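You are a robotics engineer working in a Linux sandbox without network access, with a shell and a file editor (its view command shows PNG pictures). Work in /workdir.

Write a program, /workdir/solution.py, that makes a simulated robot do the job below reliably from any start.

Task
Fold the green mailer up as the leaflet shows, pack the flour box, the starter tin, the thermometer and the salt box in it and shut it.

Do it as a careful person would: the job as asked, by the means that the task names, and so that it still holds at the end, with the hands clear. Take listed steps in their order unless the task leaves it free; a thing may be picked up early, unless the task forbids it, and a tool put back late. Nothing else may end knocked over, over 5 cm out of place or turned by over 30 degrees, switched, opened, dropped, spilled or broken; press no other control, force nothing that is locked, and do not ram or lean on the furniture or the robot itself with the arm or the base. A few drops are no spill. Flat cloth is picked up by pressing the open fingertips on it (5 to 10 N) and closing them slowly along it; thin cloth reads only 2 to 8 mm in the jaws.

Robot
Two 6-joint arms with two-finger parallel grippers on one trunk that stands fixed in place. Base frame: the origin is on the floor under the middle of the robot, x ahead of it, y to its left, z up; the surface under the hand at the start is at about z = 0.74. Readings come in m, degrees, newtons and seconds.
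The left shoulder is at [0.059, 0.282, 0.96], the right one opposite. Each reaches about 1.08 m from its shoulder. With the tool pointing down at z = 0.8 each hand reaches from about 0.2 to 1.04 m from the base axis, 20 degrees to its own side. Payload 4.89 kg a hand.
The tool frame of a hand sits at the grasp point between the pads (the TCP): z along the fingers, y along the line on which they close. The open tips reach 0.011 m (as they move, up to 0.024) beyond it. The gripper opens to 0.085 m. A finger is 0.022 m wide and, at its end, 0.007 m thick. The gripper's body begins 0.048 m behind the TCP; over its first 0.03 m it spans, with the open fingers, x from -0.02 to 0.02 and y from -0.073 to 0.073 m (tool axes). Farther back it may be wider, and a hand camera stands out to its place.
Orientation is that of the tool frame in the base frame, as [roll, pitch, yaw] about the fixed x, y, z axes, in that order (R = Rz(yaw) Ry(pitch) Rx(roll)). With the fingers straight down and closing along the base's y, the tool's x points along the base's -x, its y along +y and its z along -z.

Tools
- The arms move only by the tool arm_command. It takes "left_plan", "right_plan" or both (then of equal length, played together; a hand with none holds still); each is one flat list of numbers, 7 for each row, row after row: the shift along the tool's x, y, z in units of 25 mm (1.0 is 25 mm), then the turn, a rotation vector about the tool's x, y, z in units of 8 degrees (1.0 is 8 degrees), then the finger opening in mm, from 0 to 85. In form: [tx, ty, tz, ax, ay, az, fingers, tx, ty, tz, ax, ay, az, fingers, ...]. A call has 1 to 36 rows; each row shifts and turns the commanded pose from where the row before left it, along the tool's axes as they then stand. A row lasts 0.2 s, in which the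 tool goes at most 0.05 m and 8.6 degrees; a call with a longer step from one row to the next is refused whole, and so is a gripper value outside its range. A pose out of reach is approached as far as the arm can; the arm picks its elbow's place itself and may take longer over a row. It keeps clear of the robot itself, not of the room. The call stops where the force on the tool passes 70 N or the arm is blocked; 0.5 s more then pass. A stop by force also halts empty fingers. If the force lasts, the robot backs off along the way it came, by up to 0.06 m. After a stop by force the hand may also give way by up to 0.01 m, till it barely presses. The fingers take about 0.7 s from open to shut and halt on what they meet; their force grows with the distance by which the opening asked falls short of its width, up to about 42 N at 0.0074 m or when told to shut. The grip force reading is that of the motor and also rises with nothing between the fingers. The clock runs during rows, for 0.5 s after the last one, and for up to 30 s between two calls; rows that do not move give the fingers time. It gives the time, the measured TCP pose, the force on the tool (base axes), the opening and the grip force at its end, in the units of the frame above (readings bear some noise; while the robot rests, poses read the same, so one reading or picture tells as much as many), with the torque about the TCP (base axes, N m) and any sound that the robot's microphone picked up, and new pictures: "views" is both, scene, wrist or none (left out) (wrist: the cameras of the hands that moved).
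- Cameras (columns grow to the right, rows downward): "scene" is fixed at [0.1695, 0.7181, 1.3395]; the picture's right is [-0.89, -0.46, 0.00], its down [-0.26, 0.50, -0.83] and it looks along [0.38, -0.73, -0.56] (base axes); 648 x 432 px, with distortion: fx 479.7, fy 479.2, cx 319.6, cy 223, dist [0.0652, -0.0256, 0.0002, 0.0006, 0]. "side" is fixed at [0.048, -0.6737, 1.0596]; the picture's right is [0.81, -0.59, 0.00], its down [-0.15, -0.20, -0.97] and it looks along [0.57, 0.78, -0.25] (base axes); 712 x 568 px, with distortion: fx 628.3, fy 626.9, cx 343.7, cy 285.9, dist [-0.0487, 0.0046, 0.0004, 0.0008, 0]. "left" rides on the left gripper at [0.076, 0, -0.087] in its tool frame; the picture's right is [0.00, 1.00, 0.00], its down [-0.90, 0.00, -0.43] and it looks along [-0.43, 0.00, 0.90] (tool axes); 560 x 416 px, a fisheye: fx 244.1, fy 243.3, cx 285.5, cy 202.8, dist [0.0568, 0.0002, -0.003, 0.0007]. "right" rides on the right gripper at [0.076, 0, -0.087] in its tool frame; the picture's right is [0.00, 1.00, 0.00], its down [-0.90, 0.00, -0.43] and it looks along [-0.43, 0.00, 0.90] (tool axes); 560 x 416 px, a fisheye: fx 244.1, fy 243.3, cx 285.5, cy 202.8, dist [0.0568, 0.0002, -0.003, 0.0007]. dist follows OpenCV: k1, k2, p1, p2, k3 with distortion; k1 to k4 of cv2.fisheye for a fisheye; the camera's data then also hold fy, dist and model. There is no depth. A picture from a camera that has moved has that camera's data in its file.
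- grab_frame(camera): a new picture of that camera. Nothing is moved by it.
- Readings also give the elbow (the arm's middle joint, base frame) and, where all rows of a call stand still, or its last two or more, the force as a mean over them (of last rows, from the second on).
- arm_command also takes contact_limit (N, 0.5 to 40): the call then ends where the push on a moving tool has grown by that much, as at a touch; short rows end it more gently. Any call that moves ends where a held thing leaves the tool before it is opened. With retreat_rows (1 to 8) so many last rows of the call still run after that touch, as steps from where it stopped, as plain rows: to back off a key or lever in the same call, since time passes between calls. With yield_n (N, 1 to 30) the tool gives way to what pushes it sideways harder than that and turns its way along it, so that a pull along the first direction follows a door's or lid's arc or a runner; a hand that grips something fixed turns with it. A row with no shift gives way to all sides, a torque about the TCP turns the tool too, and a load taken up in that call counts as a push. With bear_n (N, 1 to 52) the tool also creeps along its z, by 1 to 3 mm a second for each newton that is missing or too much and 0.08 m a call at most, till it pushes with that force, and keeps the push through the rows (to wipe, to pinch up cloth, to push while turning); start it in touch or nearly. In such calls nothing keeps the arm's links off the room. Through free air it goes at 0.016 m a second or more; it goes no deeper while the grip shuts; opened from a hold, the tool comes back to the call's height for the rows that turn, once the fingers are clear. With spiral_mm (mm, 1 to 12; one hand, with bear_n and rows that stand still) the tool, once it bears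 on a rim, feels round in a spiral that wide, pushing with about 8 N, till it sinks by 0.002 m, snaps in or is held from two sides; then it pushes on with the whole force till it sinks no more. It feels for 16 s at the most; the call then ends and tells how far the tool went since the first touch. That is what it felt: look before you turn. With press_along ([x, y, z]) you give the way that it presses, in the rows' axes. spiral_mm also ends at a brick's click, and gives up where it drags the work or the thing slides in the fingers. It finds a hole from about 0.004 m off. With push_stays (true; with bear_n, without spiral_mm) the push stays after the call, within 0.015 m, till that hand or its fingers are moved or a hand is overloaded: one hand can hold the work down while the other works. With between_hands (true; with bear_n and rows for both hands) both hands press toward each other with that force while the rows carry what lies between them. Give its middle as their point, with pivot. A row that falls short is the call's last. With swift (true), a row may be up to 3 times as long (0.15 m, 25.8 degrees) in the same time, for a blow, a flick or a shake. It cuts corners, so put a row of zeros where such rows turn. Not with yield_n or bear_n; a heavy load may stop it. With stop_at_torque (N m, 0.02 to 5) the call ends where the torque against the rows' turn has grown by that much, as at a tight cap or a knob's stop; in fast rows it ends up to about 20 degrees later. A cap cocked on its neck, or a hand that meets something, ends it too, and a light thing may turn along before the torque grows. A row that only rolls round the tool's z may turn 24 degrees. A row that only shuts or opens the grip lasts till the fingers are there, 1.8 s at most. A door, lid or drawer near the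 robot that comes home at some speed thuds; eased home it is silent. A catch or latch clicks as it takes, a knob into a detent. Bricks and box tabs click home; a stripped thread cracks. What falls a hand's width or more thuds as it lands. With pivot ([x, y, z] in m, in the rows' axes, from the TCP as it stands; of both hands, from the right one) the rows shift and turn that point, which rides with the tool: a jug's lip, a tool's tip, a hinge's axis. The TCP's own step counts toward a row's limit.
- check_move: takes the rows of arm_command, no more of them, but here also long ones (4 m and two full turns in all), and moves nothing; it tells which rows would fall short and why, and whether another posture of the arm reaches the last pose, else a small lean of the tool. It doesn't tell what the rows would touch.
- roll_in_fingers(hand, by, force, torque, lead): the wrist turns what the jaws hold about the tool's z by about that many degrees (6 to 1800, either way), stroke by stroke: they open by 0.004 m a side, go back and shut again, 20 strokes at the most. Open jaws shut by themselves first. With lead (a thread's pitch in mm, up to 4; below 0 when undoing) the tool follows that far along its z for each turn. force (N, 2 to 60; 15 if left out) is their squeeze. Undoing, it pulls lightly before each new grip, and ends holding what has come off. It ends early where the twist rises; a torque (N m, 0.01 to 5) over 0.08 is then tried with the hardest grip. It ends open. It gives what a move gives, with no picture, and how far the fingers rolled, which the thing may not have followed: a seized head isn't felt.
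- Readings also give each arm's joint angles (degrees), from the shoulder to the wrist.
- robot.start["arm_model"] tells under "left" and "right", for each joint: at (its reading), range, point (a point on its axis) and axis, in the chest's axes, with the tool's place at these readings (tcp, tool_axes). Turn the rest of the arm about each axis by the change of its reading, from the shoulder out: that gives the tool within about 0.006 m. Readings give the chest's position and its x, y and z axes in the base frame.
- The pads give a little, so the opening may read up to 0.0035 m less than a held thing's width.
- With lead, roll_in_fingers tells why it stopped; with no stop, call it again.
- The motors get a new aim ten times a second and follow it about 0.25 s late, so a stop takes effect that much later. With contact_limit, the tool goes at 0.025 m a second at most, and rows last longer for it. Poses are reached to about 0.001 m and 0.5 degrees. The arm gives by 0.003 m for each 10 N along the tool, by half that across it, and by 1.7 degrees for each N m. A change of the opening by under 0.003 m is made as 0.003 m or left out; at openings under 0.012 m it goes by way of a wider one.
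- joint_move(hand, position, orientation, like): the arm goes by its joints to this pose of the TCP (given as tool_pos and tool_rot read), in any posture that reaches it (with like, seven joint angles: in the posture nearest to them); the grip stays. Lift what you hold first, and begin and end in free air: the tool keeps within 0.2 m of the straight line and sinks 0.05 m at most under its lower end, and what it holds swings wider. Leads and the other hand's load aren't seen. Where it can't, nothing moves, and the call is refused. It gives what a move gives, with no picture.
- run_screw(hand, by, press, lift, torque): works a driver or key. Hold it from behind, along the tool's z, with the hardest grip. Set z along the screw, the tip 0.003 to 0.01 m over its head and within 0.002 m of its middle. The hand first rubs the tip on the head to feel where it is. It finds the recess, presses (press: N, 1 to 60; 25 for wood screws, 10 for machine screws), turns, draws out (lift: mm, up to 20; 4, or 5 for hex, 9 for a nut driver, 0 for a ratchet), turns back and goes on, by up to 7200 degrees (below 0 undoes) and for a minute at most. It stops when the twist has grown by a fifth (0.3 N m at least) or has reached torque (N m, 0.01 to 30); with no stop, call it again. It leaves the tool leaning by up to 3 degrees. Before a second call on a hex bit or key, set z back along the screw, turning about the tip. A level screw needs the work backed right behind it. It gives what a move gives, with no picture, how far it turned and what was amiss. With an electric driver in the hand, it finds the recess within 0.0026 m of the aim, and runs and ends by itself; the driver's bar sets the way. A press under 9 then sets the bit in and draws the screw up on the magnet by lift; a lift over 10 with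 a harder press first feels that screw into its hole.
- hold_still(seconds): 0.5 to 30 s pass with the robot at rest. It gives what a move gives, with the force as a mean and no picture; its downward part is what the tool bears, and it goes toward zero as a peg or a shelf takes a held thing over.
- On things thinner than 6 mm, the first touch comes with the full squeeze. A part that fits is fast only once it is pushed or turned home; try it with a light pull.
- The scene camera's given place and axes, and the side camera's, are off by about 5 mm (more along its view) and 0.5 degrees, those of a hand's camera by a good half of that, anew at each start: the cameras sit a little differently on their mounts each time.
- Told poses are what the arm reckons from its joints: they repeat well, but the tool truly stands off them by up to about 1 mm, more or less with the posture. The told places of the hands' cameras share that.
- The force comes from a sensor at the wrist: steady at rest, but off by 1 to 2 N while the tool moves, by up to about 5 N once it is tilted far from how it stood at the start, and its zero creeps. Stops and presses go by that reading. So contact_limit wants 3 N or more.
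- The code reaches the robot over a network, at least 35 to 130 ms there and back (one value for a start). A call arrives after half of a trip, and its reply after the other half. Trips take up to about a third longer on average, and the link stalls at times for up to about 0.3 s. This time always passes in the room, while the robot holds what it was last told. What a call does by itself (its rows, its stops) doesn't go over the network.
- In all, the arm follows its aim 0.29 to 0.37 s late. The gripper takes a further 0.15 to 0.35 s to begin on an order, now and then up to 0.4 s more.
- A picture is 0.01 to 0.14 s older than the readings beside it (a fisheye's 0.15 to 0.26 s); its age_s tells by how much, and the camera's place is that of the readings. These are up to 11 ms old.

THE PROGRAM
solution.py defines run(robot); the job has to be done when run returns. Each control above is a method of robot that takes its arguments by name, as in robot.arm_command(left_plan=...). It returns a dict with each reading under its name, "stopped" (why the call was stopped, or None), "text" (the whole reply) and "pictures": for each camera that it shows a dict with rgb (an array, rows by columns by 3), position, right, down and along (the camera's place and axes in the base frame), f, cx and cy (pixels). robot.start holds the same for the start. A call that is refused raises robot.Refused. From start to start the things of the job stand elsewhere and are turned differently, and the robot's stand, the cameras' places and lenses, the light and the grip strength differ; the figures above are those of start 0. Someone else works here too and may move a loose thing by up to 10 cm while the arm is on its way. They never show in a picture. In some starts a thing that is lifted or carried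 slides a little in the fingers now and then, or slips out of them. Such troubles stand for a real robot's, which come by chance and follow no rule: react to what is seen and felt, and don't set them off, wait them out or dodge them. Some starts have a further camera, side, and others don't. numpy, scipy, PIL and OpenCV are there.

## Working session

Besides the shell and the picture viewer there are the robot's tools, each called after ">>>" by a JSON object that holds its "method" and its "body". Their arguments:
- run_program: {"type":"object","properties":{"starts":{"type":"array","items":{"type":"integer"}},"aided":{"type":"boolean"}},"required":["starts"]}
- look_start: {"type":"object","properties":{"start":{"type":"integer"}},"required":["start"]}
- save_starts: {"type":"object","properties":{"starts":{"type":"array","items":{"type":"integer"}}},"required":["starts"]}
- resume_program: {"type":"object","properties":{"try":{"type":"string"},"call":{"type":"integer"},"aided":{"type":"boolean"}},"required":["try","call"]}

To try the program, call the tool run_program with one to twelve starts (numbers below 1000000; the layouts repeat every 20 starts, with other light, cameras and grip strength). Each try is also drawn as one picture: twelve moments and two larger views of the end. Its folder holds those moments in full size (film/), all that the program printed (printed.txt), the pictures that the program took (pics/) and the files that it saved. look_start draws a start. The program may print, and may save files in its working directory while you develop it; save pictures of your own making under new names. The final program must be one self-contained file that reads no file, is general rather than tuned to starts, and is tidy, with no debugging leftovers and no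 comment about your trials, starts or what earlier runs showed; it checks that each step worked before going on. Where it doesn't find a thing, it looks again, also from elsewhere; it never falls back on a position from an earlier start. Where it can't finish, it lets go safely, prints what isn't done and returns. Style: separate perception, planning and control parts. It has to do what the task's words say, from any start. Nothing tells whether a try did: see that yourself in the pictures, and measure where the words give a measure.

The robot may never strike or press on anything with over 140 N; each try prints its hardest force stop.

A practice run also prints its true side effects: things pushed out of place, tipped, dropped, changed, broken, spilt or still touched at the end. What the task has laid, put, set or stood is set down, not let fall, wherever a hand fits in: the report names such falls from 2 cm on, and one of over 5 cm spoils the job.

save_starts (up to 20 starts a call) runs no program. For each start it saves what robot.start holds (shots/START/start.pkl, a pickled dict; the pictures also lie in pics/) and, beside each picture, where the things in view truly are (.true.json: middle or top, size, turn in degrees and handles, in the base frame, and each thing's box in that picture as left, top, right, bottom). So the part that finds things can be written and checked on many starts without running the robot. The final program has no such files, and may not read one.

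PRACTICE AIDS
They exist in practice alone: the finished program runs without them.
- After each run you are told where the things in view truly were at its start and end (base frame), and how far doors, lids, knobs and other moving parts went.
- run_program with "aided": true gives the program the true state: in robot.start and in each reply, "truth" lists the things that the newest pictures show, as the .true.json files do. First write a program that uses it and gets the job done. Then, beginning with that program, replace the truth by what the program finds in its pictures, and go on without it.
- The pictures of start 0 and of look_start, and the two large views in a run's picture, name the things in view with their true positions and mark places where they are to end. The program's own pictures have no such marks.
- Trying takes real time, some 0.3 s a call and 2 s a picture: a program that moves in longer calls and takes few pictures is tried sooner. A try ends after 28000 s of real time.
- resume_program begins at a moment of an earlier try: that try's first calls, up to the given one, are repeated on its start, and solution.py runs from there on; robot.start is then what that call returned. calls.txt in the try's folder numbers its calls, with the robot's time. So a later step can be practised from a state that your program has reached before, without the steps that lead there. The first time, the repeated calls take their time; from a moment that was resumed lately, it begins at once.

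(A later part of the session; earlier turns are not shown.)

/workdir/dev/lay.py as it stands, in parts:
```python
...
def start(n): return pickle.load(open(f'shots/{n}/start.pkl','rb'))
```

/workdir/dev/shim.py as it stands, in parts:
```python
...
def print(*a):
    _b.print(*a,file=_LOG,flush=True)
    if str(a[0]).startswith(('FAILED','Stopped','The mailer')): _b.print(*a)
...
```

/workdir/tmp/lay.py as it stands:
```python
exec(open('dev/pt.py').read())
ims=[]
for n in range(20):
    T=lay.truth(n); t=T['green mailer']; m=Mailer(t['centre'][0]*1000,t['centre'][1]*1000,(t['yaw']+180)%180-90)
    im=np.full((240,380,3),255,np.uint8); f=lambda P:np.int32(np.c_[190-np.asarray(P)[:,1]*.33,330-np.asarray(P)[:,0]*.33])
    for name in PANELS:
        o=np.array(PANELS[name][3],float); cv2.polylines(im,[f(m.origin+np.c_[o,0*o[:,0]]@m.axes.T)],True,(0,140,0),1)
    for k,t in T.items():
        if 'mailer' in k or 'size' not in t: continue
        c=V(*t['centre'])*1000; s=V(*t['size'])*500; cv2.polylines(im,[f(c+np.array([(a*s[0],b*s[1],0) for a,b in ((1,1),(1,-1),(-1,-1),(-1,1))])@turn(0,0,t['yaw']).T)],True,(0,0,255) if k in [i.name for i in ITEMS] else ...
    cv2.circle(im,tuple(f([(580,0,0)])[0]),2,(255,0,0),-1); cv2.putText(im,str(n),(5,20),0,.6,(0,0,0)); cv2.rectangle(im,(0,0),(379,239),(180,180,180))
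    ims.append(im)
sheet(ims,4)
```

>>> {"method": "run_program", "body": {"starts": [18,5,10,8,12,7], "aided": true}}

```text
start 18: the program ran to its end; ended at 810 s after 387 calls; force stops 0; side effects: none; picture: runs/041_start18/film.png
truly, at the start (base frame, m): green mailer middle [0.577, -0.027, 0.741], turned -48.0 degrees; flour box middle [0.762, 0.298, 0.748], turned -152.0 degrees; green mailer inside top [0.58, -0.024, 0.743], turned -48.0 degrees; starter tin middle [0.528, 0.289, 0.749], turned 89.0 degrees; thermometer middle [0.701, -0.29, 0.748], turned 23.0 degrees; salt box middle [0.502, -0.243, 0.748], turned 154.0 degrees; green mailer right front ear middle [0.592, -0.166, 0.741], turned to -0.0 degrees (shut 90.0, open 0.0); green mailer front wall middle [0.516, -0.082, 0.741], turned to 0.0 degrees (shut 90.0, open 0.0); green mailer right outer wall middle [0.659, -0.118, 0.741], turned to -0.0 degrees (shut 90.0, open 0.0); green mailer right wall top middle [0.681, -0.142, 0.741], turned to 0.0 degrees (shut 90.0, open 0.0); green mailer left lid wing middle [0.631, 0.16, 0.741], turned to 0.0 degrees (shut 90.0, open 0.0); green mailer right inner wall middle [0.702, -0.166, 0.741], turned to 0.0 degrees (shut 90.0, open 0.0); green mailer left back ear middle [0.562, 0.112, 0.741], turned to 0.0 degrees (shut 90.0, open 0.0); green mailer left front ear middle [0.441, 0.003, 0.741], turned to -0.0 degrees (shut 90.0, open 0.0); post cap middle [0.517, 0.454, 0.746], turned -90.0 degrees; green mailer left inner wall middle [0.453, 0.112, 0.741], turned to 0.0 degrees (shut 90.0, open 0.0)
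truly, at the end (base frame, m): green mailer middle [0.622, -0.005, 0.741], turned -91.0 degrees; flour box middle [0.625, 0.03, 0.751], turned 179.0 degrees; green mailer inside top [0.626, -0.005, 0.743], turned -91.0 degrees; starter tin middle [0.623, 0.034, 0.769], turned 90.0 degrees; thermometer middle [0.623, -0.034, 0.751], turned -2.0 degrees; salt box middle [0.622, -0.035, 0.768], turned 178.0 degrees; green mailer right wall top middle [0.62, -0.095, 0.8], turned to 89.8 degrees (shut 90.0, open 0.0); green mailer left wall top middle [0.624, 0.085, 0.8], turned to 81.0 degrees (shut 90.0, open 0.0); green mailer right outer wall middle [0.62, -0.098, 0.771], turned to 89.5 degrees (shut 90.0, open 0.0); green mailer right back ear middle [0.65, -0.096, 0.769], turned to 89.5 degrees (shut 90.0, open 0.0); green mailer left outer wall middle [0.624, 0.089, 0.771], turned to 89.6 degrees (shut 90.0, open 0.0); green mailer right lid wing middle [0.622, -0.083, 0.778], turned to 101.5 degrees (shut 90.0, open 0.0); green mailer left back ear middle [0.654, 0.085, 0.769], turned to 89.5 degrees (shut 90.0, open 0.0); green mailer left lid wing middle [0.625, 0.073, 0.778], turned to 100.8 degrees (shut 90.0, open 0.0); green mailer right inner wall middle [0.62, -0.091, 0.771], turned to 89.5 degrees (shut 90.0, open 0.0); green mailer left inner wall middle [0.624, 0.082, 0.772], turned to 98.2 degrees (shut 90.0, open 0.0)
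truly, parts that move: green mailer right front ear turns from 90 (shut) to 0 (open) degrees: -0 at the start, -68.4 to 150.1 on the way, 89.5 at the end; green mailer front wall turns from 90 (shut) to 0 (open) degrees: 0 at the start, 0 to 159.5 on the way, 89.5 at the end; green mailer right outer wall turns from 90 (shut) to 0 (open) degrees: -0 at the start, -1.2 to 90.4 on the way, 89.5 at the end; green mailer right wall top turns from 90 (shut) to 0 (open) degrees: 0 at the start, -0.9 to 99.1 on the way, 89.8 at the end; green mailer left lid wing turns from 90 (shut) to 0 (open) degrees: 0 at the start, 0 to 168.2 on the way, 100.8 at the end; green mailer right inner wall turns from 90 (shut) to 0 (open) degrees: 0 at the start, 0 to 109.5 on the way, 89.5 at the end; green mailer left back ear turns from 90 (shut) to 0 (open) degrees: 0 at the start, -74.6 to 144.6 on the way, 89.5 at the end; green mailer left front ear turns from 90 (shut) to 0 (open) degrees: -0 at the start, -68.4 to 148.7 on the way, 89.5 at the end
FAILED [299] pack: the mailer has been moved
FAILED [334] fold_wing: the mailer has been moved
FAILED [345] fold_wing: the mailer has been moved
The mailer is folded, packed and shut.

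start 5: the program ran to its end; ended at 302 s after 156 calls; force stops 0; side effects: none; picture: runs/041_start5/film.png
truly, at the start (base frame, m): green mailer middle [0.472, -0.103, 0.741], turned -120.0 degrees; flour box middle [0.605, 0.179, 0.748], turned -83.0 degrees; green mailer inside top [0.475, -0.105, 0.743], turned -120.0 degrees; starter tin middle [0.5, 0.181, 0.749], turned -81.0 degrees; thermometer middle [0.547, -0.456, 0.748], turned 9.0 degrees; salt box middle [0.404, -0.379, 0.748], turned -89.0 degrees; green mailer right lid wing middle [0.562, -0.275, 0.741], turned to 0.0 degrees (shut 90.0, open 0.0); green mailer right back ear middle [0.485, -0.242, 0.741], turned to 0.0 degrees (shut 90.0, open 0.0); green mailer left inner wall middle [0.566, 0.058, 0.741], turned to 0.0 degrees (shut 90.0, open 0.0); green mailer tuck flap middle [0.681, -0.225, 0.741], turned to -0.0 degrees (shut 90.0, open 0.0); green mailer left wall top middle [0.55, 0.031, 0.741], turned to 0.0 degrees (shut 90.0, open 0.0); green mailer lid middle [0.614, -0.186, 0.741], turned to -0.0 degrees (shut 90.0, open 0.0); green mailer left outer wall middle [0.534, 0.003, 0.741], turned to -0.0 degrees (shut 90.0, open 0.0); green mailer left front ear middle [0.459, 0.036, 0.741], turned to -0.0 degrees (shut 90.0, open 0.0); letter o block middle [0.522, -0.565, 0.753], turned -170.0 degrees; green mailer left back ear middle [0.6, -0.046, 0.741], turned to 0.0 degrees (shut 90.0, open 0.0)
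truly, at the end (base frame, m): green mailer middle [0.475, -0.101, 0.742], turned -121.0 degrees; flour box middle [0.605, 0.179, 0.748], turned -83.0 degrees; green mailer inside top [0.479, -0.103, 0.743], turned -121.0 degrees; starter tin middle [0.5, 0.181, 0.749], turned -81.0 degrees; thermometer middle [0.547, -0.456, 0.748], turned 9.0 degrees; salt box middle [0.404, -0.379, 0.748], turned -89.0 degrees; green mailer right lid wing middle [0.454, -0.209, 0.851], turned to 0.3 degrees (shut 90.0, open 0.0); green mailer left lid wing middle [0.561, -0.033, 0.851], turned to 0.1 degrees (shut 90.0, open 0.0); green mailer tuck flap middle [0.497, -0.115, 0.928], turned to 1.3 degrees (shut 90.0, open 0.0); green mailer right back ear middle [0.476, -0.227, 0.771], turned to -42.0 degrees (shut 90.0, open 0.0); green mailer right inner wall middle [0.378, -0.261, 0.742], turned to -0.0 degrees (shut 90.0, open 0.0); green mailer left front ear middle [0.469, 0.035, 0.758], turned to 0.0 degrees (shut 90.0, open 0.0); green mailer left inner wall middle [0.572, 0.058, 0.741], turned to 0.2 degrees (shut 90.0, open 0.0); green mailer lid middle [0.508, -0.121, 0.851], turned to 1.1 degrees (shut 90.0, open 0.0); green mailer right wall top middle [0.395, -0.234, 0.742], turned to 0.0 degrees (shut 90.0, open 0.0); green mailer left wall top middle [0.556, 0.031, 0.742], turned to -0.3 degrees (shut 90.0, open 0.0)
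truly, parts that move: green mailer right lid wing turns from 90 (shut) to 0 (open) degrees: 0 at the start, 0 to 0.3 on the way, 0.3 at the end; green mailer right back ear turns from 90 (shut) to 0 (open) degrees: 0 at the start, -74.8 to 0.3 on the way, -42 at the end; green mailer left inner wall turns from 90 (shut) to 0 (open) degrees: 0 at the start, 0 to 0.9 on the way, 0.2 at the end; green mailer tuck flap turns from 90 (shut) to 0 (open) degrees: -0 at the start, -0 to 1.6 on the way, 1.3 at the end; green mailer left wall top turns from 90 (shut) to 0 (open) degrees: 0 at the start, -0.8 to 0 on the way, -0.3 at the end; green mailer lid turns from 90 (shut) to 0 (open) degrees: -0 at the start, -0 to 6.8 on the way, 1.1 at the end; green mailer left outer wall turns from 90 (shut) to 0 (open) degrees: -0 at the start, -0.1 to 2.5 on the way, 0 at the end; green mailer left front ear turns from 90 (shut) to 0 (open) degrees: -0 at the start, -0 to -0 on the way, 0 at the end
FAILED [108] raise_wall: a pose is out of reach
FAILED [121] raise_wall: a pose is out of reach
FAILED [134] raise_wall: a pose is out of reach
FAILED [147] raise_wall: a pose is out of reach
Stopped: could not fold the front (a pose is out of reach). Not done: fold it up, pack it, shut it.

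start 10: the program ran to its end; ended at 756 s after 363 calls; force stops 0; side effects: none; picture: runs/041_start10/film.png
truly, at the start (base frame, m): green mailer middle [0.537, -0.067, 0.741], turned -98.0 degrees; flour box middle [0.8, 0.175, 0.748], turned 128.0 degrees; green mailer inside top [0.541, -0.068, 0.743], turned -98.0 degrees; starter tin middle [0.605, 0.344, 0.749], turned -12.0 degrees; thermometer middle [0.689, -0.289, 0.748], turned -23.0 degrees; salt box middle [0.823, -0.267, 0.748], turned -43.0 degrees; green mailer left inner wall middle [0.562, 0.117, 0.741], turned to 0.0 degrees (shut 90.0, open 0.0); green mailer right inner wall middle [0.511, -0.252, 0.741], turned to 0.0 degrees (shut 90.0, open 0.0); green mailer right wall top middle [0.515, -0.221, 0.741], turned to 0.0 degrees (shut 90.0, open 0.0); green mailer left wall top middle [0.558, 0.086, 0.741], turned to 0.0 degrees (shut 90.0, open 0.0); green mailer right back ear middle [0.602, -0.191, 0.741], turned to 0.0 degrees (shut 90.0, open 0.0); green mailer right outer wall middle [0.52, -0.189, 0.741], turned to -0.0 degrees (shut 90.0, open 0.0); letter s block middle [0.537, -0.47, 0.753], turned -82.0 degrees; letter h block middle [0.602, -0.475, 0.753], turned -87.0 degrees; green mailer left outer wall middle [0.553, 0.054, 0.741], turned to -0.0 degrees (shut 90.0, open 0.0); post cap middle [0.517, 0.454, 0.746], turned -90.0 degrees
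truly, at the end (base frame, m): green mailer middle [0.592, -0.008, 0.741], turned -92.0 degrees; flour box middle [0.594, 0.026, 0.751], turned 178.0 degrees; green mailer inside top [0.596, -0.008, 0.743], turned -92.0 degrees; starter tin middle [0.592, 0.029, 0.769], turned -11.0 degrees; thermometer middle [0.593, -0.039, 0.751], turned -1.0 degrees; salt box middle [0.591, -0.04, 0.768], turned -1.0 degrees; green mailer right wall top middle [0.589, -0.098, 0.8], turned to 87.2 degrees (shut 90.0, open 0.0); green mailer left wall top middle [0.594, 0.082, 0.8], turned to 90.1 degrees (shut 90.0, open 0.0); green mailer right outer wall middle [0.589, -0.101, 0.771], turned to 89.5 degrees (shut 90.0, open 0.0); green mailer left outer wall middle [0.594, 0.086, 0.771], turned to 89.5 degrees (shut 90.0, open 0.0); green mailer right back ear middle [0.619, -0.099, 0.769], turned to 89.5 degrees (shut 90.0, open 0.0); green mailer left back ear middle [0.624, 0.081, 0.769], turned to 89.5 degrees (shut 90.0, open 0.0); green mailer right lid wing middle [0.591, -0.086, 0.777], turned to 100.5 degrees (shut 90.0, open 0.0); green mailer right inner wall middle [0.589, -0.094, 0.771], turned to 92.1 degrees (shut 90.0, open 0.0); green mailer left lid wing middle [0.595, 0.07, 0.777], turned to 101.6 degrees (shut 90.0, open 0.0); green mailer left inner wall middle [0.594, 0.078, 0.771], turned to 89.2 degrees (shut 90.0, open 0.0)
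truly, parts that move: green mailer left inner wall turns from 90 (shut) to 0 (open) degrees: 0 at the start, 0 to 102.7 on the way, 89.2 at the end; green mailer right inner wall turns from 90 (shut) to 0 (open) degrees: 0 at the start, 0 to 110.5 on the way, 92.1 at the end; green mailer right wall top turns from 90 (shut) to 0 (open) degrees: 0 at the start, 0 to 98.2 on the way, 87.2 at the end; green mailer left wall top turns from 90 (shut) to 0 (open) degrees: 0 at the start, -0.9 to 98.4 on the way, 90.1 at the end; green mailer right back ear turns from 90 (shut) to 0 (open) degrees: 0 at the start, -75.4 to 149.9 on the way, 89.5 at the end; green mailer right outer wall turns from 90 (shut) to 0 (open) degrees: -0 at the start, -0 to 90 on the way, 89.5 at the end; green mailer left outer wall turns from 90 (shut) to 0 (open) degrees: -0 at the start, -1.8 to 90.4 on the way, 89.5 at the end; green mailer left back ear turns from 90 (shut) to 0 (open) degrees: 0 at the start, -75.4 to 151 on the way, 89.5 at the end
The mailer is folded, packed and shut.

start 8: the program ran to its end; ended at 710 s after 372 calls; force stops 0; side effects: none; picture: runs/041_start8/film.png
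truly, at the start (base frame, m): green mailer middle [0.596, 0.07, 0.741], turned -94.0 degrees; flour box middle [0.644, 0.379, 0.748], turned 33.0 degrees; green mailer inside top [0.6, 0.069, 0.743], turned -94.0 degrees; starter tin middle [0.761, 0.351, 0.749], turned -107.0 degrees; thermometer middle [0.61, -0.239, 0.748], turned -54.0 degrees; salt box middle [0.779, -0.243, 0.748], turned -149.0 degrees; green mailer left inner wall middle [0.609, 0.256, 0.741], turned to 0.0 degrees (shut 90.0, open 0.0); post cap middle [0.517, 0.504, 0.746], turned -90.0 degrees; warmer lid middle [0.787, 0.53, 0.755], turned -90.0 degrees; green mailer left wall top middle [0.607, 0.224, 0.741], turned to 0.0 degrees (shut 90.0, open 0.0); top frame middle [0.642, 0.585, 0.744], turned -90.0 degrees; post cap middle [0.517, 0.556, 0.746], turned -90.0 degrees; green mailer left outer wall middle [0.605, 0.192, 0.741], turned to -0.0 degrees (shut 90.0, open 0.0); green mailer right inner wall middle [0.583, -0.116, 0.741], turned to 0.0 degrees (shut 90.0, open 0.0); green mailer left back ear middle [0.685, 0.177, 0.741], turned to 0.0 degrees (shut 90.0, open 0.0); green mailer right wall top middle [0.585, -0.085, 0.741], turned to 0.0 degrees (shut 90.0, open 0.0)
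truly, at the end (base frame, m): green mailer middle [0.615, 0.074, 0.741], turned -90.0 degrees; flour box middle [0.616, 0.108, 0.751], turned -180.0 degrees; green mailer inside top [0.619, 0.074, 0.743], turned -90.0 degrees; starter tin middle [0.616, 0.112, 0.769], turned -107.0 degrees; thermometer middle [0.614, 0.042, 0.751], turned -89.0 degrees; salt box middle [0.613, 0.043, 0.768], turned -180.0 degrees; green mailer left lid wing middle [0.671, 0.178, 0.853], turned to 0.0 degrees (shut 90.0, open 0.0); green mailer right lid wing middle [0.651, -0.003, 0.853], turned to 101.1 degrees (shut 90.0, open 0.0); green mailer tuck flap middle [0.673, 0.075, 0.93], turned to 1.0 degrees (shut 90.0, open 0.0); green mailer right wall top middle [0.615, -0.016, 0.8], turned to 84.6 degrees (shut 90.0, open 0.0); green mailer left wall top middle [0.615, 0.165, 0.8], turned to 88.3 degrees (shut 90.0, open 0.0); green mailer right outer wall middle [0.615, -0.019, 0.771], turned to 89.5 degrees (shut 90.0, open 0.0); green mailer left outer wall middle [0.615, 0.168, 0.771], turned to 89.5 degrees (shut 90.0, open 0.0); green mailer right back ear middle [0.646, -0.016, 0.769], turned to 89.5 degrees (shut 90.0, open 0.0); green mailer left back ear middle [0.645, 0.165, 0.769], turned to 89.5 degrees (shut 90.0, open 0.0); green mailer right inner wall middle [0.615, -0.012, 0.772], turned to 94.7 degrees (shut 90.0, open 0.0)
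truly, parts that move: green mailer left inner wall turns from 90 (shut) to 0 (open) degrees: 0 at the start, 0 to 110.5 on the way, 90.9 at the end; green mailer left wall top turns from 90 (shut) to 0 (open) degrees: 0 at the start, -0.8 to 98.4 on the way, 88.3 at the end; green mailer left outer wall turns from 90 (shut) to 0 (open) degrees: -0 at the start, -1.1 to 90 on the way, 89.5 at the end; green mailer right inner wall turns from 90 (shut) to 0 (open) degrees: 0 at the start, 0 to 109.3 on the way, 94.7 at the end; green mailer left back ear turns from 90 (shut) to 0 (open) degrees: 0 at the start, -73.5 to 154.5 on the way, 89.5 at the end; green mailer right wall top turns from 90 (shut) to 0 (open) degrees: 0 at the start, 0 to 98.4 on the way, 84.6 at the end; green mailer right outer wall turns from 90 (shut) to 0 (open) degrees: -0 at the start, -0.4 to 90.4 on the way, 89.5 at the end; green mailer right back ear turns from 90 (shut) to 0 (open) degrees: 0 at the start, -73.5 to 146.9 on the way, 89.5 at the end
FAILED [331] fold_wing: the mailer has been moved
FAILED [342] fold_wing: the mailer has been moved
FAILED [353] fold_wing: the mailer has been moved
FAILED [364] fold_wing: the mailer has been moved
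Stopped: could not fold the left wing (the mailer has been moved). Not done: shut it.

start 12: the program ran to its end; ended at 312 s after 141 calls; force stops 0; side effects: starter kit front is still touched; picture: runs/041_start12/film.png
truly, at the start (base frame, m): green mailer middle [0.458, 0.007, 0.741], turned -94.0 degrees; flour box middle [0.681, 0.211, 0.748], turned -172.0 degrees; green mailer inside top [0.462, 0.006, 0.743], turned -94.0 degrees; starter tin middle [0.499, 0.291, 0.749], turned 22.0 degrees; thermometer middle [0.447, -0.337, 0.748], turned -156.0 degrees; salt box middle [0.708, -0.146, 0.748], turned -160.0 degrees; green mailer left inner wall middle [0.472, 0.193, 0.741], turned to 0.0 degrees (shut 90.0, open 0.0); green mailer left back ear middle [0.548, 0.114, 0.741], turned to 0.0 degrees (shut 90.0, open 0.0); green mailer left wall top middle [0.469, 0.161, 0.741], turned to 0.0 degrees (shut 90.0, open 0.0); green mailer right lid wing middle [0.615, -0.108, 0.741], turned to 0.0 degrees (shut 90.0, open 0.0); green mailer left lid wing middle [0.63, 0.097, 0.741], turned to 0.0 degrees (shut 90.0, open 0.0); green mailer left outer wall middle [0.467, 0.129, 0.741], turned to -0.0 degrees (shut 90.0, open 0.0); letter o block middle [0.572, -0.465, 0.753], turned -170.0 degrees; green mailer right back ear middle [0.531, -0.113, 0.741], turned to 0.0 degrees (shut 90.0, open 0.0); warmer lid middle [0.687, 0.48, 0.755], turned -90.0 degrees; green mailer right inner wall middle [0.444, -0.179, 0.741], turned to 0.0 degrees (shut 90.0, open 0.0)
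truly, at the end (base frame, m): green mailer middle [0.493, 0.027, 0.742], turned -91.0 degrees; flour box middle [0.681, 0.211, 0.748], turned -172.0 degrees; green mailer inside top [0.497, 0.027, 0.743], turned -91.0 degrees; starter tin middle [0.499, 0.291, 0.749], turned 22.0 degrees; thermometer middle [0.447, -0.337, 0.748], turned -156.0 degrees; salt box middle [0.708, -0.146, 0.748], turned -160.0 degrees; green mailer front wall middle [0.439, 0.028, 0.77], turned to 90.0 degrees (shut 90.0, open 0.0); green mailer right front ear middle [0.46, -0.065, 0.769], turned to 83.9 degrees (shut 90.0, open 0.0); green mailer right back ear middle [0.526, -0.066, 0.773], turned to 84.7 degrees (shut 90.0, open 0.0); green mailer right outer wall middle [0.49, -0.096, 0.742], turned to 0.0 degrees (shut 90.0, open 0.0); green mailer back wall middle [0.551, 0.026, 0.77], turned to 80.6 degrees (shut 90.0, open 0.0); green mailer left front ear middle [0.426, 0.137, 0.769], turned to -38.0 degrees (shut 90.0, open 0.0); green mailer right wall top middle [0.489, -0.128, 0.742], turned to 0.4 degrees (shut 90.0, open 0.0); green mailer lid middle [0.564, 0.025, 0.851], turned to 0.9 degrees (shut 90.0, open 0.0); green mailer right lid wing middle [0.562, -0.078, 0.851], turned to 0.3 degrees (shut 90.0, open 0.0); green mailer right inner wall middle [0.489, -0.16, 0.742], turned to 0.1 degrees (shut 90.0, open 0.0)
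truly, parts that move: green mailer left inner wall turns from 90 (shut) to 0 (open) degrees: 0 at the start, 0 to 2.2 on the way, 0.3 at the end; green mailer left back ear turns from 90 (shut) to 0 (open) degrees: 0 at the start, -74.8 to 150 on the way, 149.9 at the end; green mailer left wall top turns from 90 (shut) to 0 (open) degrees: 0 at the start, -0.8 to 1.6 on the way, -0.4 at the end; green mailer right lid wing turns from 90 (shut) to 0 (open) degrees: 0 at the start, 0 to 0.3 on the way, 0.3 at the end; green mailer left lid wing turns from 90 (shut) to 0 (open) degrees: 0 at the start, 0 to 0.1 on the way, 0.1 at the end; green mailer left outer wall turns from 90 (shut) to 0 (open) degrees: -0 at the start, -1.7 to 2 on the way, 0.1 at the end; green mailer right back ear turns from 90 (shut) to 0 (open) degrees: 0 at the start, -74.8 to 152.1 on the way, 84.7 at the end; green mailer right inner wall turns from 90 (shut) to 0 (open) degrees: 0 at the start, 0 to 0.1 on the way, 0.1 at the end
FAILED [139] fold_ears: a pose is out of reach
Stopped: a pose is out of reach. Not done: fold it up, pack it, shut it.

start 7: the program ran to its end; ended at 758 s after 373 calls; force stops 0; side effects: none; picture: runs/041_start7/film.png
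truly, at the start (base frame, m): green mailer middle [0.63, -0.059, 0.741], turned -57.0 degrees; flour box middle [0.751, 0.212, 0.748], turned 155.0 degrees; green mailer inside top [0.634, -0.057, 0.743], turned -57.0 degrees; starter tin middle [0.578, 0.237, 0.749], turned -50.0 degrees; thermometer middle [0.679, -0.295, 0.748], turned 82.0 degrees; salt box middle [0.708, -0.402, 0.748], turned -162.0 degrees; letter s block middle [0.537, -0.47, 0.753], turned -82.0 degrees; letter h block middle [0.602, -0.475, 0.753], turned -87.0 degrees; letter o block middle [0.672, -0.465, 0.753], turned -170.0 degrees; green mailer left inner wall middle [0.53, 0.098, 0.741], turned to 0.0 degrees (shut 90.0, open 0.0); letter u block middle [0.532, -0.535, 0.753], turned -100.0 degrees; green mailer left wall top middle [0.547, 0.071, 0.741], turned to 0.0 degrees (shut 90.0, open 0.0); green mailer right front ear middle [0.623, -0.199, 0.741], turned to -0.0 degrees (shut 90.0, open 0.0); green mailer left outer wall middle [0.564, 0.044, 0.741], turned to -0.0 degrees (shut 90.0, open 0.0); green mailer left back ear middle [0.638, 0.08, 0.741], turned to 0.0 degrees (shut 90.0, open 0.0); letter r block middle [0.587, -0.59, 0.753], turned 84.0 degrees
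truly, at the end (base frame, m): green mailer middle [0.583, -0.021, 0.741], turned -93.0 degrees; flour box middle [0.585, 0.014, 0.751], turned 177.0 degrees; green mailer inside top [0.587, -0.022, 0.743], turned -93.0 degrees; starter tin middle [0.583, 0.018, 0.769], turned -49.0 degrees; thermometer middle [0.583, -0.052, 0.751], turned 87.0 degrees; salt box middle [0.583, -0.052, 0.768], turned 177.0 degrees; green mailer left wall top middle [0.587, 0.069, 0.8], turned to 88.1 degrees (shut 90.0, open 0.0); green mailer right wall top middle [0.578, -0.111, 0.8], turned to 87.8 degrees (shut 90.0, open 0.0); green mailer left outer wall middle [0.587, 0.072, 0.771], turned to 89.5 degrees (shut 90.0, open 0.0); green mailer right outer wall middle [0.578, -0.115, 0.771], turned to 89.5 degrees (shut 90.0, open 0.0); green mailer left back ear middle [0.617, 0.067, 0.769], turned to 89.5 degrees (shut 90.0, open 0.0); green mailer left lid wing middle [0.588, 0.057, 0.777], turned to 100.5 degrees (shut 90.0, open 0.0); green mailer right back ear middle [0.608, -0.113, 0.769], turned to 89.5 degrees (shut 90.0, open 0.0); green mailer left inner wall middle [0.587, 0.065, 0.771], turned to 91.2 degrees (shut 90.0, open 0.0); green mailer right lid wing middle [0.58, -0.099, 0.777], turned to 102.1 degrees (shut 90.0, open 0.0); green mailer right inner wall middle [0.578, -0.108, 0.771], turned to 91.5 degrees (shut 90.0, open 0.0)
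truly, parts that move: green mailer left inner wall turns from 90 (shut) to 0 (open) degrees: 0 at the start, 0 to 110.3 on the way, 91.2 at the end; green mailer left wall top turns from 90 (shut) to 0 (open) degrees: 0 at the start, 0 to 99.3 on the way, 88.1 at the end; green mailer right front ear turns from 90 (shut) to 0 (open) degrees: -0 at the start, -68.7 to 146.5 on the way, 89.5 at the end; green mailer left outer wall turns from 90 (shut) to 0 (open) degrees: -0 at the start, -0 to 90.3 on the way, 89.5 at the end; green mailer left back ear turns from 90 (shut) to 0 (open) degrees: 0 at the start, -74.4 to 150.4 on the way, 89.5 at the end; green mailer right inner wall turns from 90 (shut) to 0 (open) degrees: 0 at the start, 0 to 109.2 on the way, 91.5 at the end; green mailer right wall top turns from 90 (shut) to 0 (open) degrees: 0 at the start, -0.8 to 98.9 on the way, 87.8 at the end; green mailer right outer wall turns from 90 (shut) to 0 (open) degrees: -0 at the start, -2.6 to 90.4 on the way, 89.5 at the end
The mailer is folded, packed and shut.
```

```bash
cd /workdir; ./sm 041; ./lg 041_start5 100 112; ./lg 041_start12 96 141
```

```text
start10 OK qmin 0.69 err [3.1, -0.5, -0.8] clicks 4 F33/33 B38/38 B99 F90/95 B93/92 rt90/88 lt90/90 rw108/101 lw108/102 L90/92
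start12 NOT DONE qmin 0.61 err [1.6, 1.3, -0.7] clicks 0 F35/34 B39/38 B98 F96/95
  FAILED [139] fold_ears: a pose is out of reach
  Stopped: a pose is out of reach. Not done: fold it up, pack it, shut it.
start18 OK qmin 0.55 err [4.0, 2.9, 0.6] clicks 4 F35/34 B39/39 B99 F97/95 B93/92 lt90/81 rt90/90 lw102/101 rw0 rw0 rw105/102 L90/91
  FAILED [299] pack: the mailer has been moved
  again [304] pack salt box after:  F=90/90 B=90 lfe=90 lbe=90 lo=90/90 lt=90/81 li=90 rfe=90/90 rbe=90/90 ro=90/90 rt=90/90 ri=90/90
  FAILED [334] fold_wing: the mailer has been moved
  again [340] fold_wing -1 after:  F=90/90 B=90/89 lfe=90/90 lbe=90/90 lo=90/90 lt=90/81 li=90/98 lw=101/101 rfe=90/90 rbe=90/90 ro=90/90 rt=90/90 ri=90/90
  FAILED [345] fold_wing: the mailer has been moved
  again [351] fold_wing -1 after:  F=90/90 B=90/89 lfe=90/90 lbe=90/90 lo=90/90 lt=90/81 li=90/98 lw=101/101 rfe=90/90 rbe=90/90 ro=90/90 rt=90/90 ri=90/90
start5 NOT DONE qmin 0.63 err [-0.7, 0.6, -0.7] clicks 0 F0/4 F34/34 B38/38 B99 F36/37 F36/37 F36/37 F36/37
  again [45] crease_front after:  F=0/4
  FAILED [108] raise_wall: a pose is out of reach
  again [115] raise_wall front after:  F=36/37 B=99/98 lbe=-38/-42 rbe=-38/-42
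  FAILED [121] raise_wall: a pose is out of reach
  again [128] raise_wall front after:  F=36/37 B=99/98 lbe=-38/-42 rbe=-38/-42
  FAILED [134] raise_wall: a pose is out of reach
  again [141] raise_wall front after:  F=36/37 B=99/98 lbe=-38/-42 rbe=-38/-42
  FAILED [147] raise_wall: a pose is out of reach
  Stopped: could not fold the front (a pose is out of reach). Not done: fold it up, pack it, shut it.
start7 OK qmin 0.69 err [-1.3, 0.8, -0.6] clicks 4 F33/34 B38/38 B99 F95/95 B93/92 lt90/89 rt90/88 lw106/101 rw106/102 L90/92
  sight thermometer span 8: None true (array([  49.1, -256.4,    8.1]), 83, 0)
start8 NOT DONE qmin 0.48 err [4.5, -1.7, 0.7] clicks 4 F35/33 B40/40 B98 F97/95 B93/92 rt90/85 lt90/88 rw103/101 lw0 lw0 lw0 lw0
  sight flour box span 8: None true (array([ 42.1, 224.8,   8. ]), 32, 0)
  FAILED [331] fold_wing: the mailer has been moved
  again [337] fold_wing 1 after:  F=90/90 B=90/89 lfe=90/90 lbe=90/90 lo=90/90 lt=90/88 li=90/91 rfe=90/90 rbe=90/90 ro=90/90 rt=90/85 ri=90/95 rw=104/101
  FAILED [342] fold_wing: the mailer has been moved
  again [348] fold_wing 1 after:  F=90/90 B=90/89 lfe=90/90 lbe=90/90 lo=90/90 lt=90/88 li=90 rfe=90/90 rbe=90/90 ro=90/90 rt=90/85 ri=90/95 rw=101/101
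  FAILED [353] fold_wing: the mailer has been moved
  again [359] fold_wing 1 after:  F=90/90 B=90/89 lfe=90/90 lbe=90/90 lo=90/90 lt=90/88 li=90 rfe=90/90 rbe=90/90 ro=90/90 rt=90/85 ri=90/95 rw=102/101
  FAILED [364] fold_wing: the mailer has been moved
  Stopped: could not fold the left wing (the mailer has been moved). Not done: shut it.
LOOK [102] t208 q [0.84] at 474.5 -101.4 -31.7 err [-0.7  0.6] -0.7 | F=36 B=99 lbe=-38/-42 rbe=-38/-42
DO [102] raise_wall front
[103] l [  0.2 182.7  50.9] F[ 0.2 -0.3  0.4] g76.0
[104] l [  0.3 182.7  26.7] F[ 0.2 -0.6  0.7] g76.0
[105] l [  1.7 182.3  18.5] F[-2.  -7.  32.6] g79.5
[108] ["right hand out of reach, approached as far as the arm can: row 7 (row 7: the arm would meet the robot's body; short by 0.005 m and 3.0 degrees)"]
[108] r [ -37.4 -234.8  194.1] F[ 0.1 -1.3 -0.5] g0.0
FAILED [108] raise_wall: a pose is out of reach
[109] l [  1.  183.2  19.8] F[-0.3 -1.2  7. ] g76.8
[110]  stopped in row 3 (left hand): the held thing left the tool; the comman
[110] l [ -0.4 222.6  86.3] F[-0.3 -0.5  0.4] g76.0
[111] l [  2.5 234.8 120.2] F[-0.1 -1.   0.9] g76.0 r [ -37.1 -235.6  194. ] F[-0.4 -0.9 -0.7] g0.0
[112] l [-59.7 214.7 250.2] F[ 0.5  0.3 -0.7] g19.7 r [  29.6 -215.3  250.1] F[-0.6  0.6  0.8] g20.0
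[96] l [ 30.3 214.  249.9] F[ 0.7 -0.7  0.1] g20.0 r [  29.  -215.4  250.4] F[0.1 0.1 0.5] g20.0
LOOK [99] t214 q [0.62] at 465.7 8.7 -3.8 err [1.6 1.3] 0.1 | F=96/95 B=98 lfe=-38/-38 lbe=-38/-42 rfe=-38/-38 rbe=-38/-42
DO [99] slide_into_reach
[100] l [-55.3  71.9  92.8] F[-0.7  0.9  0.9] g44.0
[101] l [-55.   47.7  53.8] F[-0.5  0.4  0.3] g44.0
[102] l [-55.1  47.7  53.8] F[-0.8  0.9  0.9] g2.7
[105] l [-29.3  66.2  53.6] F[-0.6  0.7  0. ] g2.7
[106] l [-54.9  48.1  53.7] F[-1.1  0.3  0.2] g26.0
[107] l [-55.1  95.4 128.9] F[-0.5  0.1  0.3] g26.0
[108] l [ 29.6 214.4 249.8] F[ 0.8 -0.6 -0.1] g20.0 r [  29.4 -215.2  250.1] F[0.6 0.3 0.9] g20.0
LOOK [111] t237 q [0.79] at 494.3 28.5 -0.8 err [-0.7  1. ] -0.7 | F=90/90 B=95/94 lfe=-38/-38 lbe=-38/-42 rfe=-38/-38 rbe=-38/-42
DO [111] fold_ears -1
[112] l [-54.7  72.2  92.2] F[-0.6  0.6  0.7] g44.0
[113] l [-54.3  47.7  53.6] F[-0.6  1.   0.6] g44.0
[114] l [-54.4  47.7  53.6] F[-0.4  1.   0.3] g2.7
[117] r [ 26.3 -90.   47.4] F[-1.7 -2.8 -1.3] g0.0
[118] r [ 30.9 -85.4  46.5] F[-1.3 -2.3 -0.8] g0.0
[120] r [   9.8 -209.2  110.6] F[-0.2 -1.4 -1.4] g0.0
[121] r [-27.9 -79.6  49. ] F[ 0.6 -2.   0. ] g0.0
[123] r [ -32.8 -172.1  139.7] F[ 0.2 -0.7 -0.6] g0.0
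[124] l [-54.7  47.9  53.8] F[-0.   0.7  0.4] g26.0
[125] l [-54.2  95.6 129.6] F[-0.5  0.6 -0.2] g26.0
[126] l [ 30.1 214.9 250.3] F[ 0.4 -0.1  0.1] g20.0 r [  29.3 -214.7  250.6] F[-0.   0.5  2.1] g20.0
LOOK [129] t283 q [0.85] at 493.4 28.5 -1.1 err [-0.5  0.8] -0.3 | F=90/90 B=82/82 lfe=-38/-38 lbe=-38/-41 rfe=80/84 rbe=80/85
DO [129] fold_ears 1
[130] r [-55.7 -71.8  93.5] F[ 0.1 -0.8 -0.7] g44.0
[131] r [-55.  -47.8  54.4] F[-0.4 -1.1 -0.5] g44.0
[132] r [-55.  -47.9  54.6] F[-0.2 -0.8 -0.3] g2.7
[135] l [27.9 89.8 47.6] F[-1.4  2.3  0.9] g0.0
[136] l [30.9 86.4 46.2] F[-1.4  2.2  0.6] g0.0
[138] l [ 11.5 209.5 110.5] F[-1.   1.  -0.2] g0.0
[139] ["left hand out of reach, approached as far as the arm can: row 9 (row 9: the arm would meet the robot's body; short by 0.018 m and 0.0 degrees)"]
[139] l [-119.7  176.5  111.8] F[-0.5  1.   0.4] g0.0
FAILED [139] fold_ears: a pose is out of reach
[140] ["left hand out of reach, approached as far as the arm can: row 1 (row 1: the arm would meet the robot's body; short by 0.011 m and 0.0 degrees)"]
[140] l [-122.9  180.1  120.4] F[-0.8  0.8  0.3] g0.0
LOOK [140] t312 q [] at 493.4 28.5 -1.1 err [0.9 1.2] -0.2 | F=90/90 B=82/81 lfe=-38/-38 lbe=80 rfe=80/84 rbe=80/85
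Stopped: a pose is out of reach. Not done: fold it up, pack it, shut it.
[141] ["left hand out of reach, approached as far as the arm can: row 1 (row 1: the arm would meet the robot's body; short by 0.011 m and 0.0 degrees)"]
[141] l [-122.7  180.1  120.3] F[-0.8  0.7  0.1] g0.0
```

```bash
cd /workdir && cat dev/fake.py; cat dev/arm.py 2>/dev/null | head -60; ls dev; cat dev/lay.py
```

```text
"""dry run against a kinematic stand-in: IK margins and transit clearances"""
import sys; sys.path.insert(0,'dev')
import numpy as np, lay
from scipy.spatial import cKDTree
exec(''.join(open(f).read() for f in ('src/geo.py','src/see.py','src/plan.py','src/control.py','dev/kin.py')))
np.set_printoptions(precision=0, suppress=True, linewidth=200)
def cloud(name):
    P=np.array(PANELS[name][3],float); lo,hi=P.min(0),P.max(0)
    g=np.stack(np.meshgrid(np.arange(lo[0],hi[0],4.),np.arange(lo[1],hi[1],4.)),-1).reshape(-1,2)
    g=np.vstack([g[within(P,g)],outline_points(P,3)]); return np.c_[g,np.full(len(g),1.5)]
C={n:cloud(n) for n in PANELS}
class Fake:
    class Refused(Exception): pass
    def __init__(s,n,clear):
        s.start=lay.start(n); s.T=lay.truth(n); s.arm={h:Arm(s.start,h) for h in HAND.values()}; s.clear=clear
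        s.q={h:s.arm[h].zero for h in HAND.values()}; s.t=0; s.n=0; s.log={}; s.step='start'; s.rows=[]
        s.P={h:(V(*s.start[h+'_tool_pos'])*1000,Rotation.from_euler('xyz',s.start[h+'_tool_rot'],degrees=True).as_matrix()) for h in HAND.values()}; s.g={h:85 for h in HAND.values()}
        s.F={h:V(0,0,0) for h in HAND.values()}
    def rep(s,stop=None):
        s.n+=1; r=dict(text='time_s',stopped=stop,time_s=s.t)
        for h in HAND.values(): r.update({h+'_tool_pos':s.P[h][0]/1000,h+'_tool_rot':Rotation.from_matrix(s.P[h][1]).as_euler('xyz',degrees=True),h+'_contact_force':s.F[h],h+'_opening':s.g[h]/1000,h+'_gripper_force':0})
        return r
    def note(s,key,v,info=''):
        k=(s.step,key)
        if k not in s.log or v<s.log[k][0]: s.log[k]=(round(float(v)),info)
    def arm_command(s,**k):
        m=s.job.mailer; stop=None
        if s.clear:
            fr=panel_frames(m.angles); pts=np.vstack([C[n]@fr[n][0].T+fr[n][1] for n in PANELS]); names=np.concatenate([[n]*len(C[n]) for n in PANELS]); tree=cKDTree(pts)
        for h in HAND.values():
            if h+'_plan' not in k: continue
            s.F[h]=V(0,0,k.get('bear_n',0))
            if 'bear_n' in k: s.P[h]=(s.P[h][0]-UP*5,s.P[h][1])
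            for i,r in enumerate(np.reshape(k[h+'_plan'],(-1,7))):
                assert np.linalg.norm(r[:3])*25<50 and np.linalg.norm(r[3:6])*8<8.6 and 0<=r[6]<=85
                p,R=s.P[h]; s.P[h]=(p+R@r[:3]*25,R@turn(*r[3:6]*8)); s.g[h]=r[6]
                q=s.arm[h].solve(*s.P[h],s.q[h]); mg=s.arm[h].margin(q); L=m.from_base((*s.P[h],r[6]))
                if mg<5: s.note(h[0]+' ik',mg,'' if q is None else f'j{np.argmin(np.minimum(q-s.arm[h].range[:,0],s.arm[h].range[:,1]-q))+1} {L[0]}')
                if q is not None: s.q[h]=q
                s.rows.append((s.step,h,*s.P[h],r[6],q,L))
                if s.clear and np.linalg.norm(r[:3])*25>s.clear:
                    for f in (.5,1):
                        H=hand_points(m.from_base((p+R@r[:3]*25*f,R@turn(*r[3:6]*8*f),r[6]))); d,j=tree.query(H,distance_upper_bound=20); a=d.argmin()
                        if d[a]<11: s.note(h[0]+' '+names[j[a]],d[a]-1.5,f'call {s.n+1} row {i+1} {L[0]} by {H[a]}')
            if k.get('contact_limit') in (3,4): s.P[h]=(s.P[h][0]+UP*(15 if k['contact_limit']==4 else 22),s.P[h][1]); stop='touch'
            if s.step=='crease_front' and 'bear_n' not in k and m.from_base((*s.P[h],0))[0][0]>-124.5: s.F[h]=m.axes@V(-11,0,0)
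        s.t+=.5+.2*max(len(k.get(h+'_plan',[])) for h in HAND.values())/7
        return s.rep(stop)
    def hold_still(s,seconds): s.t+=seconds; return s.rep()
class Dry(Job):
    def find_mailer(j):
        t=j.hands.robot.T['green mailer']; j.mailer.place.update(x=t['centre'][0]*1000,y=t['centre'][1]*1000,yaw=(t['yaw']+180)%180-90); j.lead=1 if j.mailer.place['yaw']>=0 else -1
        j.look()
        for side in HAND: j.go(side,overhead_pose(side)); j.park()
    def look(j,*d):
        j.park(); j.views=[j.hands.robot.T]*2
        if j.hands.robot.step=='fold_ears': j.mailer.angles['back']=81
    def grasp_yaw(j,side,view,item,found):
        y=Job.grasp_yaw(j,side,view,item,found); c=min(clearance(shifted(pick_pose(item,found.centre,y),z=z),j.mailer) for z in (0,55,110))
        if c<30 or abs(y)>95: j.hands.robot.note('clear',c,f'yaw {y:.0f} at {found.centre}')
        return y
    def check_place(j,side): j.hands.rest()
    def sight(j,view,item,around,span):
        t=j.hands.robot.T[item.name]; c=V(*t['centre'][:2],.74)*1000
        return Sighting((c-j.mailer.origin)@j.mailer.axes,t['yaw']-j.mailer.place['yaw'])
clutter=lambda *a:0
def find_item(view,item,*a): return Sighting(V(*view[item.name]['centre'][:2],.74)*1000,0)
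def reaches(s,side,path):
    f=s.robot; a=f.arm[HAND[side]]; q=f.q[HAND[side]]
    for P in in_rows(s.aim,{side:path},100)[side]:
        q=a.solve(*P[:2],q)
        if a.margin(q)<0: return False
    return True
Hands.reaches=reaches
Hands.view=lambda *a:None
Hands.grips=lambda s,side,width,tol:True
def traced(name):
    f=getattr(Job,name)
    def g(job,*a):
        job.hands.robot.step=name+''.join(' '+str(getattr(x,'name',x)) for x in a if not callable(x)) if name not in('fold_ears',) else name
        try: return f(job,*a)
        except Failed as e: print('FAILED',name,e); raise
    setattr(Dry,name,g)
for _n in ('crease_front','crease_back','raise_wall','slide_into_reach','fold_ears','right_back_wall','roll_side_wall','fold_wing','shut_lid','pack'): traced(_n)
def dry(n,clear=0):
    f=Fake(n,clear); j=f.job=Dry(f); j.find_mailer(); j.build(); j.fill(); j.close(); return f
if __name__=='__main__':
    clear=int(sys.argv[1])
    for n in (map(int,sys.argv[2:]) if sys.argv[2:] else range(20)):
        f=dry(n,clear); p=f.job.mailer.place
        t=f.T['green mailer']; print(n,t['centre'][:2],(t['yaw']+180)%180-90,f"({p['x']:.0f},{p['y']:.0f},{p['yaw']:.0f}) t={f.t:.0f} calls={f.n}")
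        for k,v in f.log.items(): print('    ',*k,*v)
bundle.py
cam.py
clr.py
core.py
ed.py
fake.py
feas.py
folded.py
geo.py
items.py
kin.py
lay.py
looks.py
m.py
outline.py
p_edge.py
peek.py
pt.py
sheet.py
shim.py
shut.py
steps.py
tucksim.py
import json,glob,pickle,numpy as np
def truth(n):
    T={}
    for f in glob.glob(f'shots/{n}/pics/*.true.json'):
        L=json.load(open(f))
        if isinstance(L,dict): L=L.get('things',[])
        for x in L: T.setdefault(x['name'],x)
    return T
def start(n): return pickle.load(open(f'shots/{n}/start.pkl','rb'))
```

```bash
cd /workdir && cat dev/kin.py; python3 - <<'E'
import sys; sys.path.insert(0,'dev'); import lay, numpy as np
s=lay.start(0); m=s['arm_model']['left']
for k,v in m.items(): print(k,v)
E
grep -n "139\|140" runs/041_start12/calls.txt | head; tail -c 600 runs/041_start12/printed.txt
```

```text
class Arm:
    """Kinematics of one arm in the base frame, from the robot's own model."""

    def __init__(self, start, hand):
        model = start['arm_model'][hand]
        chest, axes = V(*start['chest position']) * 1000, np.array(start['chest axes'])
        used = [i for i, axis in enumerate(model['axis']) if np.any(axis)]
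        self.used = used
        self.zero = np.array(model['at'])[used]
        self.range = np.array(model['range'])[used]
        self.points = chest + np.array(model['point'])[used] * 1000 @ axes
        self.axes = np.array(model['axis'])[used] @ axes
        self.tcp, self.tool = chest + V(*model['tcp']) * 1000 @ axes, (np.array(model['tool_axes']) @ axes).T

    def forward(self, joints):
        """TCP, tool rotation, and each joint's point and axis."""
        R, t, points, axes = np.eye(3), np.zeros(3), [], []
        for point, axis, angle in zip(self.points, self.axes, joints - self.zero):
            points.append(R @ point + t)
            axes.append(R @ axis)
            step = turn(*(axis * angle))
            R, t = R @ step, t + R @ (point - step @ point)
        return R @ self.tcp + t, R @ self.tool, np.array(points), np.array(axes)

    def solve(self, p, R, joints):
        """Joint angles near `joints` that reach the pose, or None."""
        joints = np.array(joints, float)
        for _ in range(60):
            q, Q, points, axes = self.forward(joints)
            error = np.r_[p - q, 300 * cv2.Rodrigues(R @ Q.T)[0].ravel()]
            if np.linalg.norm(error) < 1:
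                return joints
            J = np.vstack([np.cross(axes, q - points).T, 300 * axes.T])
            step = np.degrees(np.linalg.solve(J.T @ J + 25 * np.eye(6), J.T @ error))
            joints += step * min(1, 15 / np.abs(step).max())
        return None

    def margin(self, joints):
        """Degrees left to the nearest joint limit."""
        return -1 if joints is None else min((joints - self.range[:, 0]).min(), (self.range[:, 1] - joints).min())
at [0.6, 7.55, 0.0, 94.03, 101.58, 89.98, 0.61]
range [[-170.0, 170.0], [-95.0, 112.0], [0.0, 0.0], [2.0, 164.0], [-66.0, 273.0], [-170.0, 170.0], [-175.0, 175.0]]
point [[0.06, 0.42, 0.0], [0.0586, 0.282, 0.0], [0.0586, 0.282, 0.0], [0.1158, 0.4124, 0.4213], [0.4998, 0.4084, 0.3426], [0.4984, 0.2814, 0.3426], [0.5984, 0.2803, 0.2426]]
axis [[0.0, 0.0, -1.0], [0.0105, 0.9999, 0.0], [0.0, 0.0, 0.0], [0.0105, 0.9999, 0.0], [-0.0105, -0.9999, 0.0], [0.9999, -0.0105, -0.0001], [0.0001, 0.0003, 1.0]]
slides [False, False, False, False, False, False, False]
tcp [0.5984, 0.2803, 0.1005]
tool_axes [[-1.0, -0.0001, 0.0001], [-0.0001, 1.0, -0.0003], [-0.0001, -0.0003, -1.0]]
139:139 310.7 s arm_command
140:140 311.5 s arm_command
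FAILED [139] fold_ears: a pose is out of reach
Stopped: a pose is out of reach. Not done: fold it up, pack it, shut it.
```

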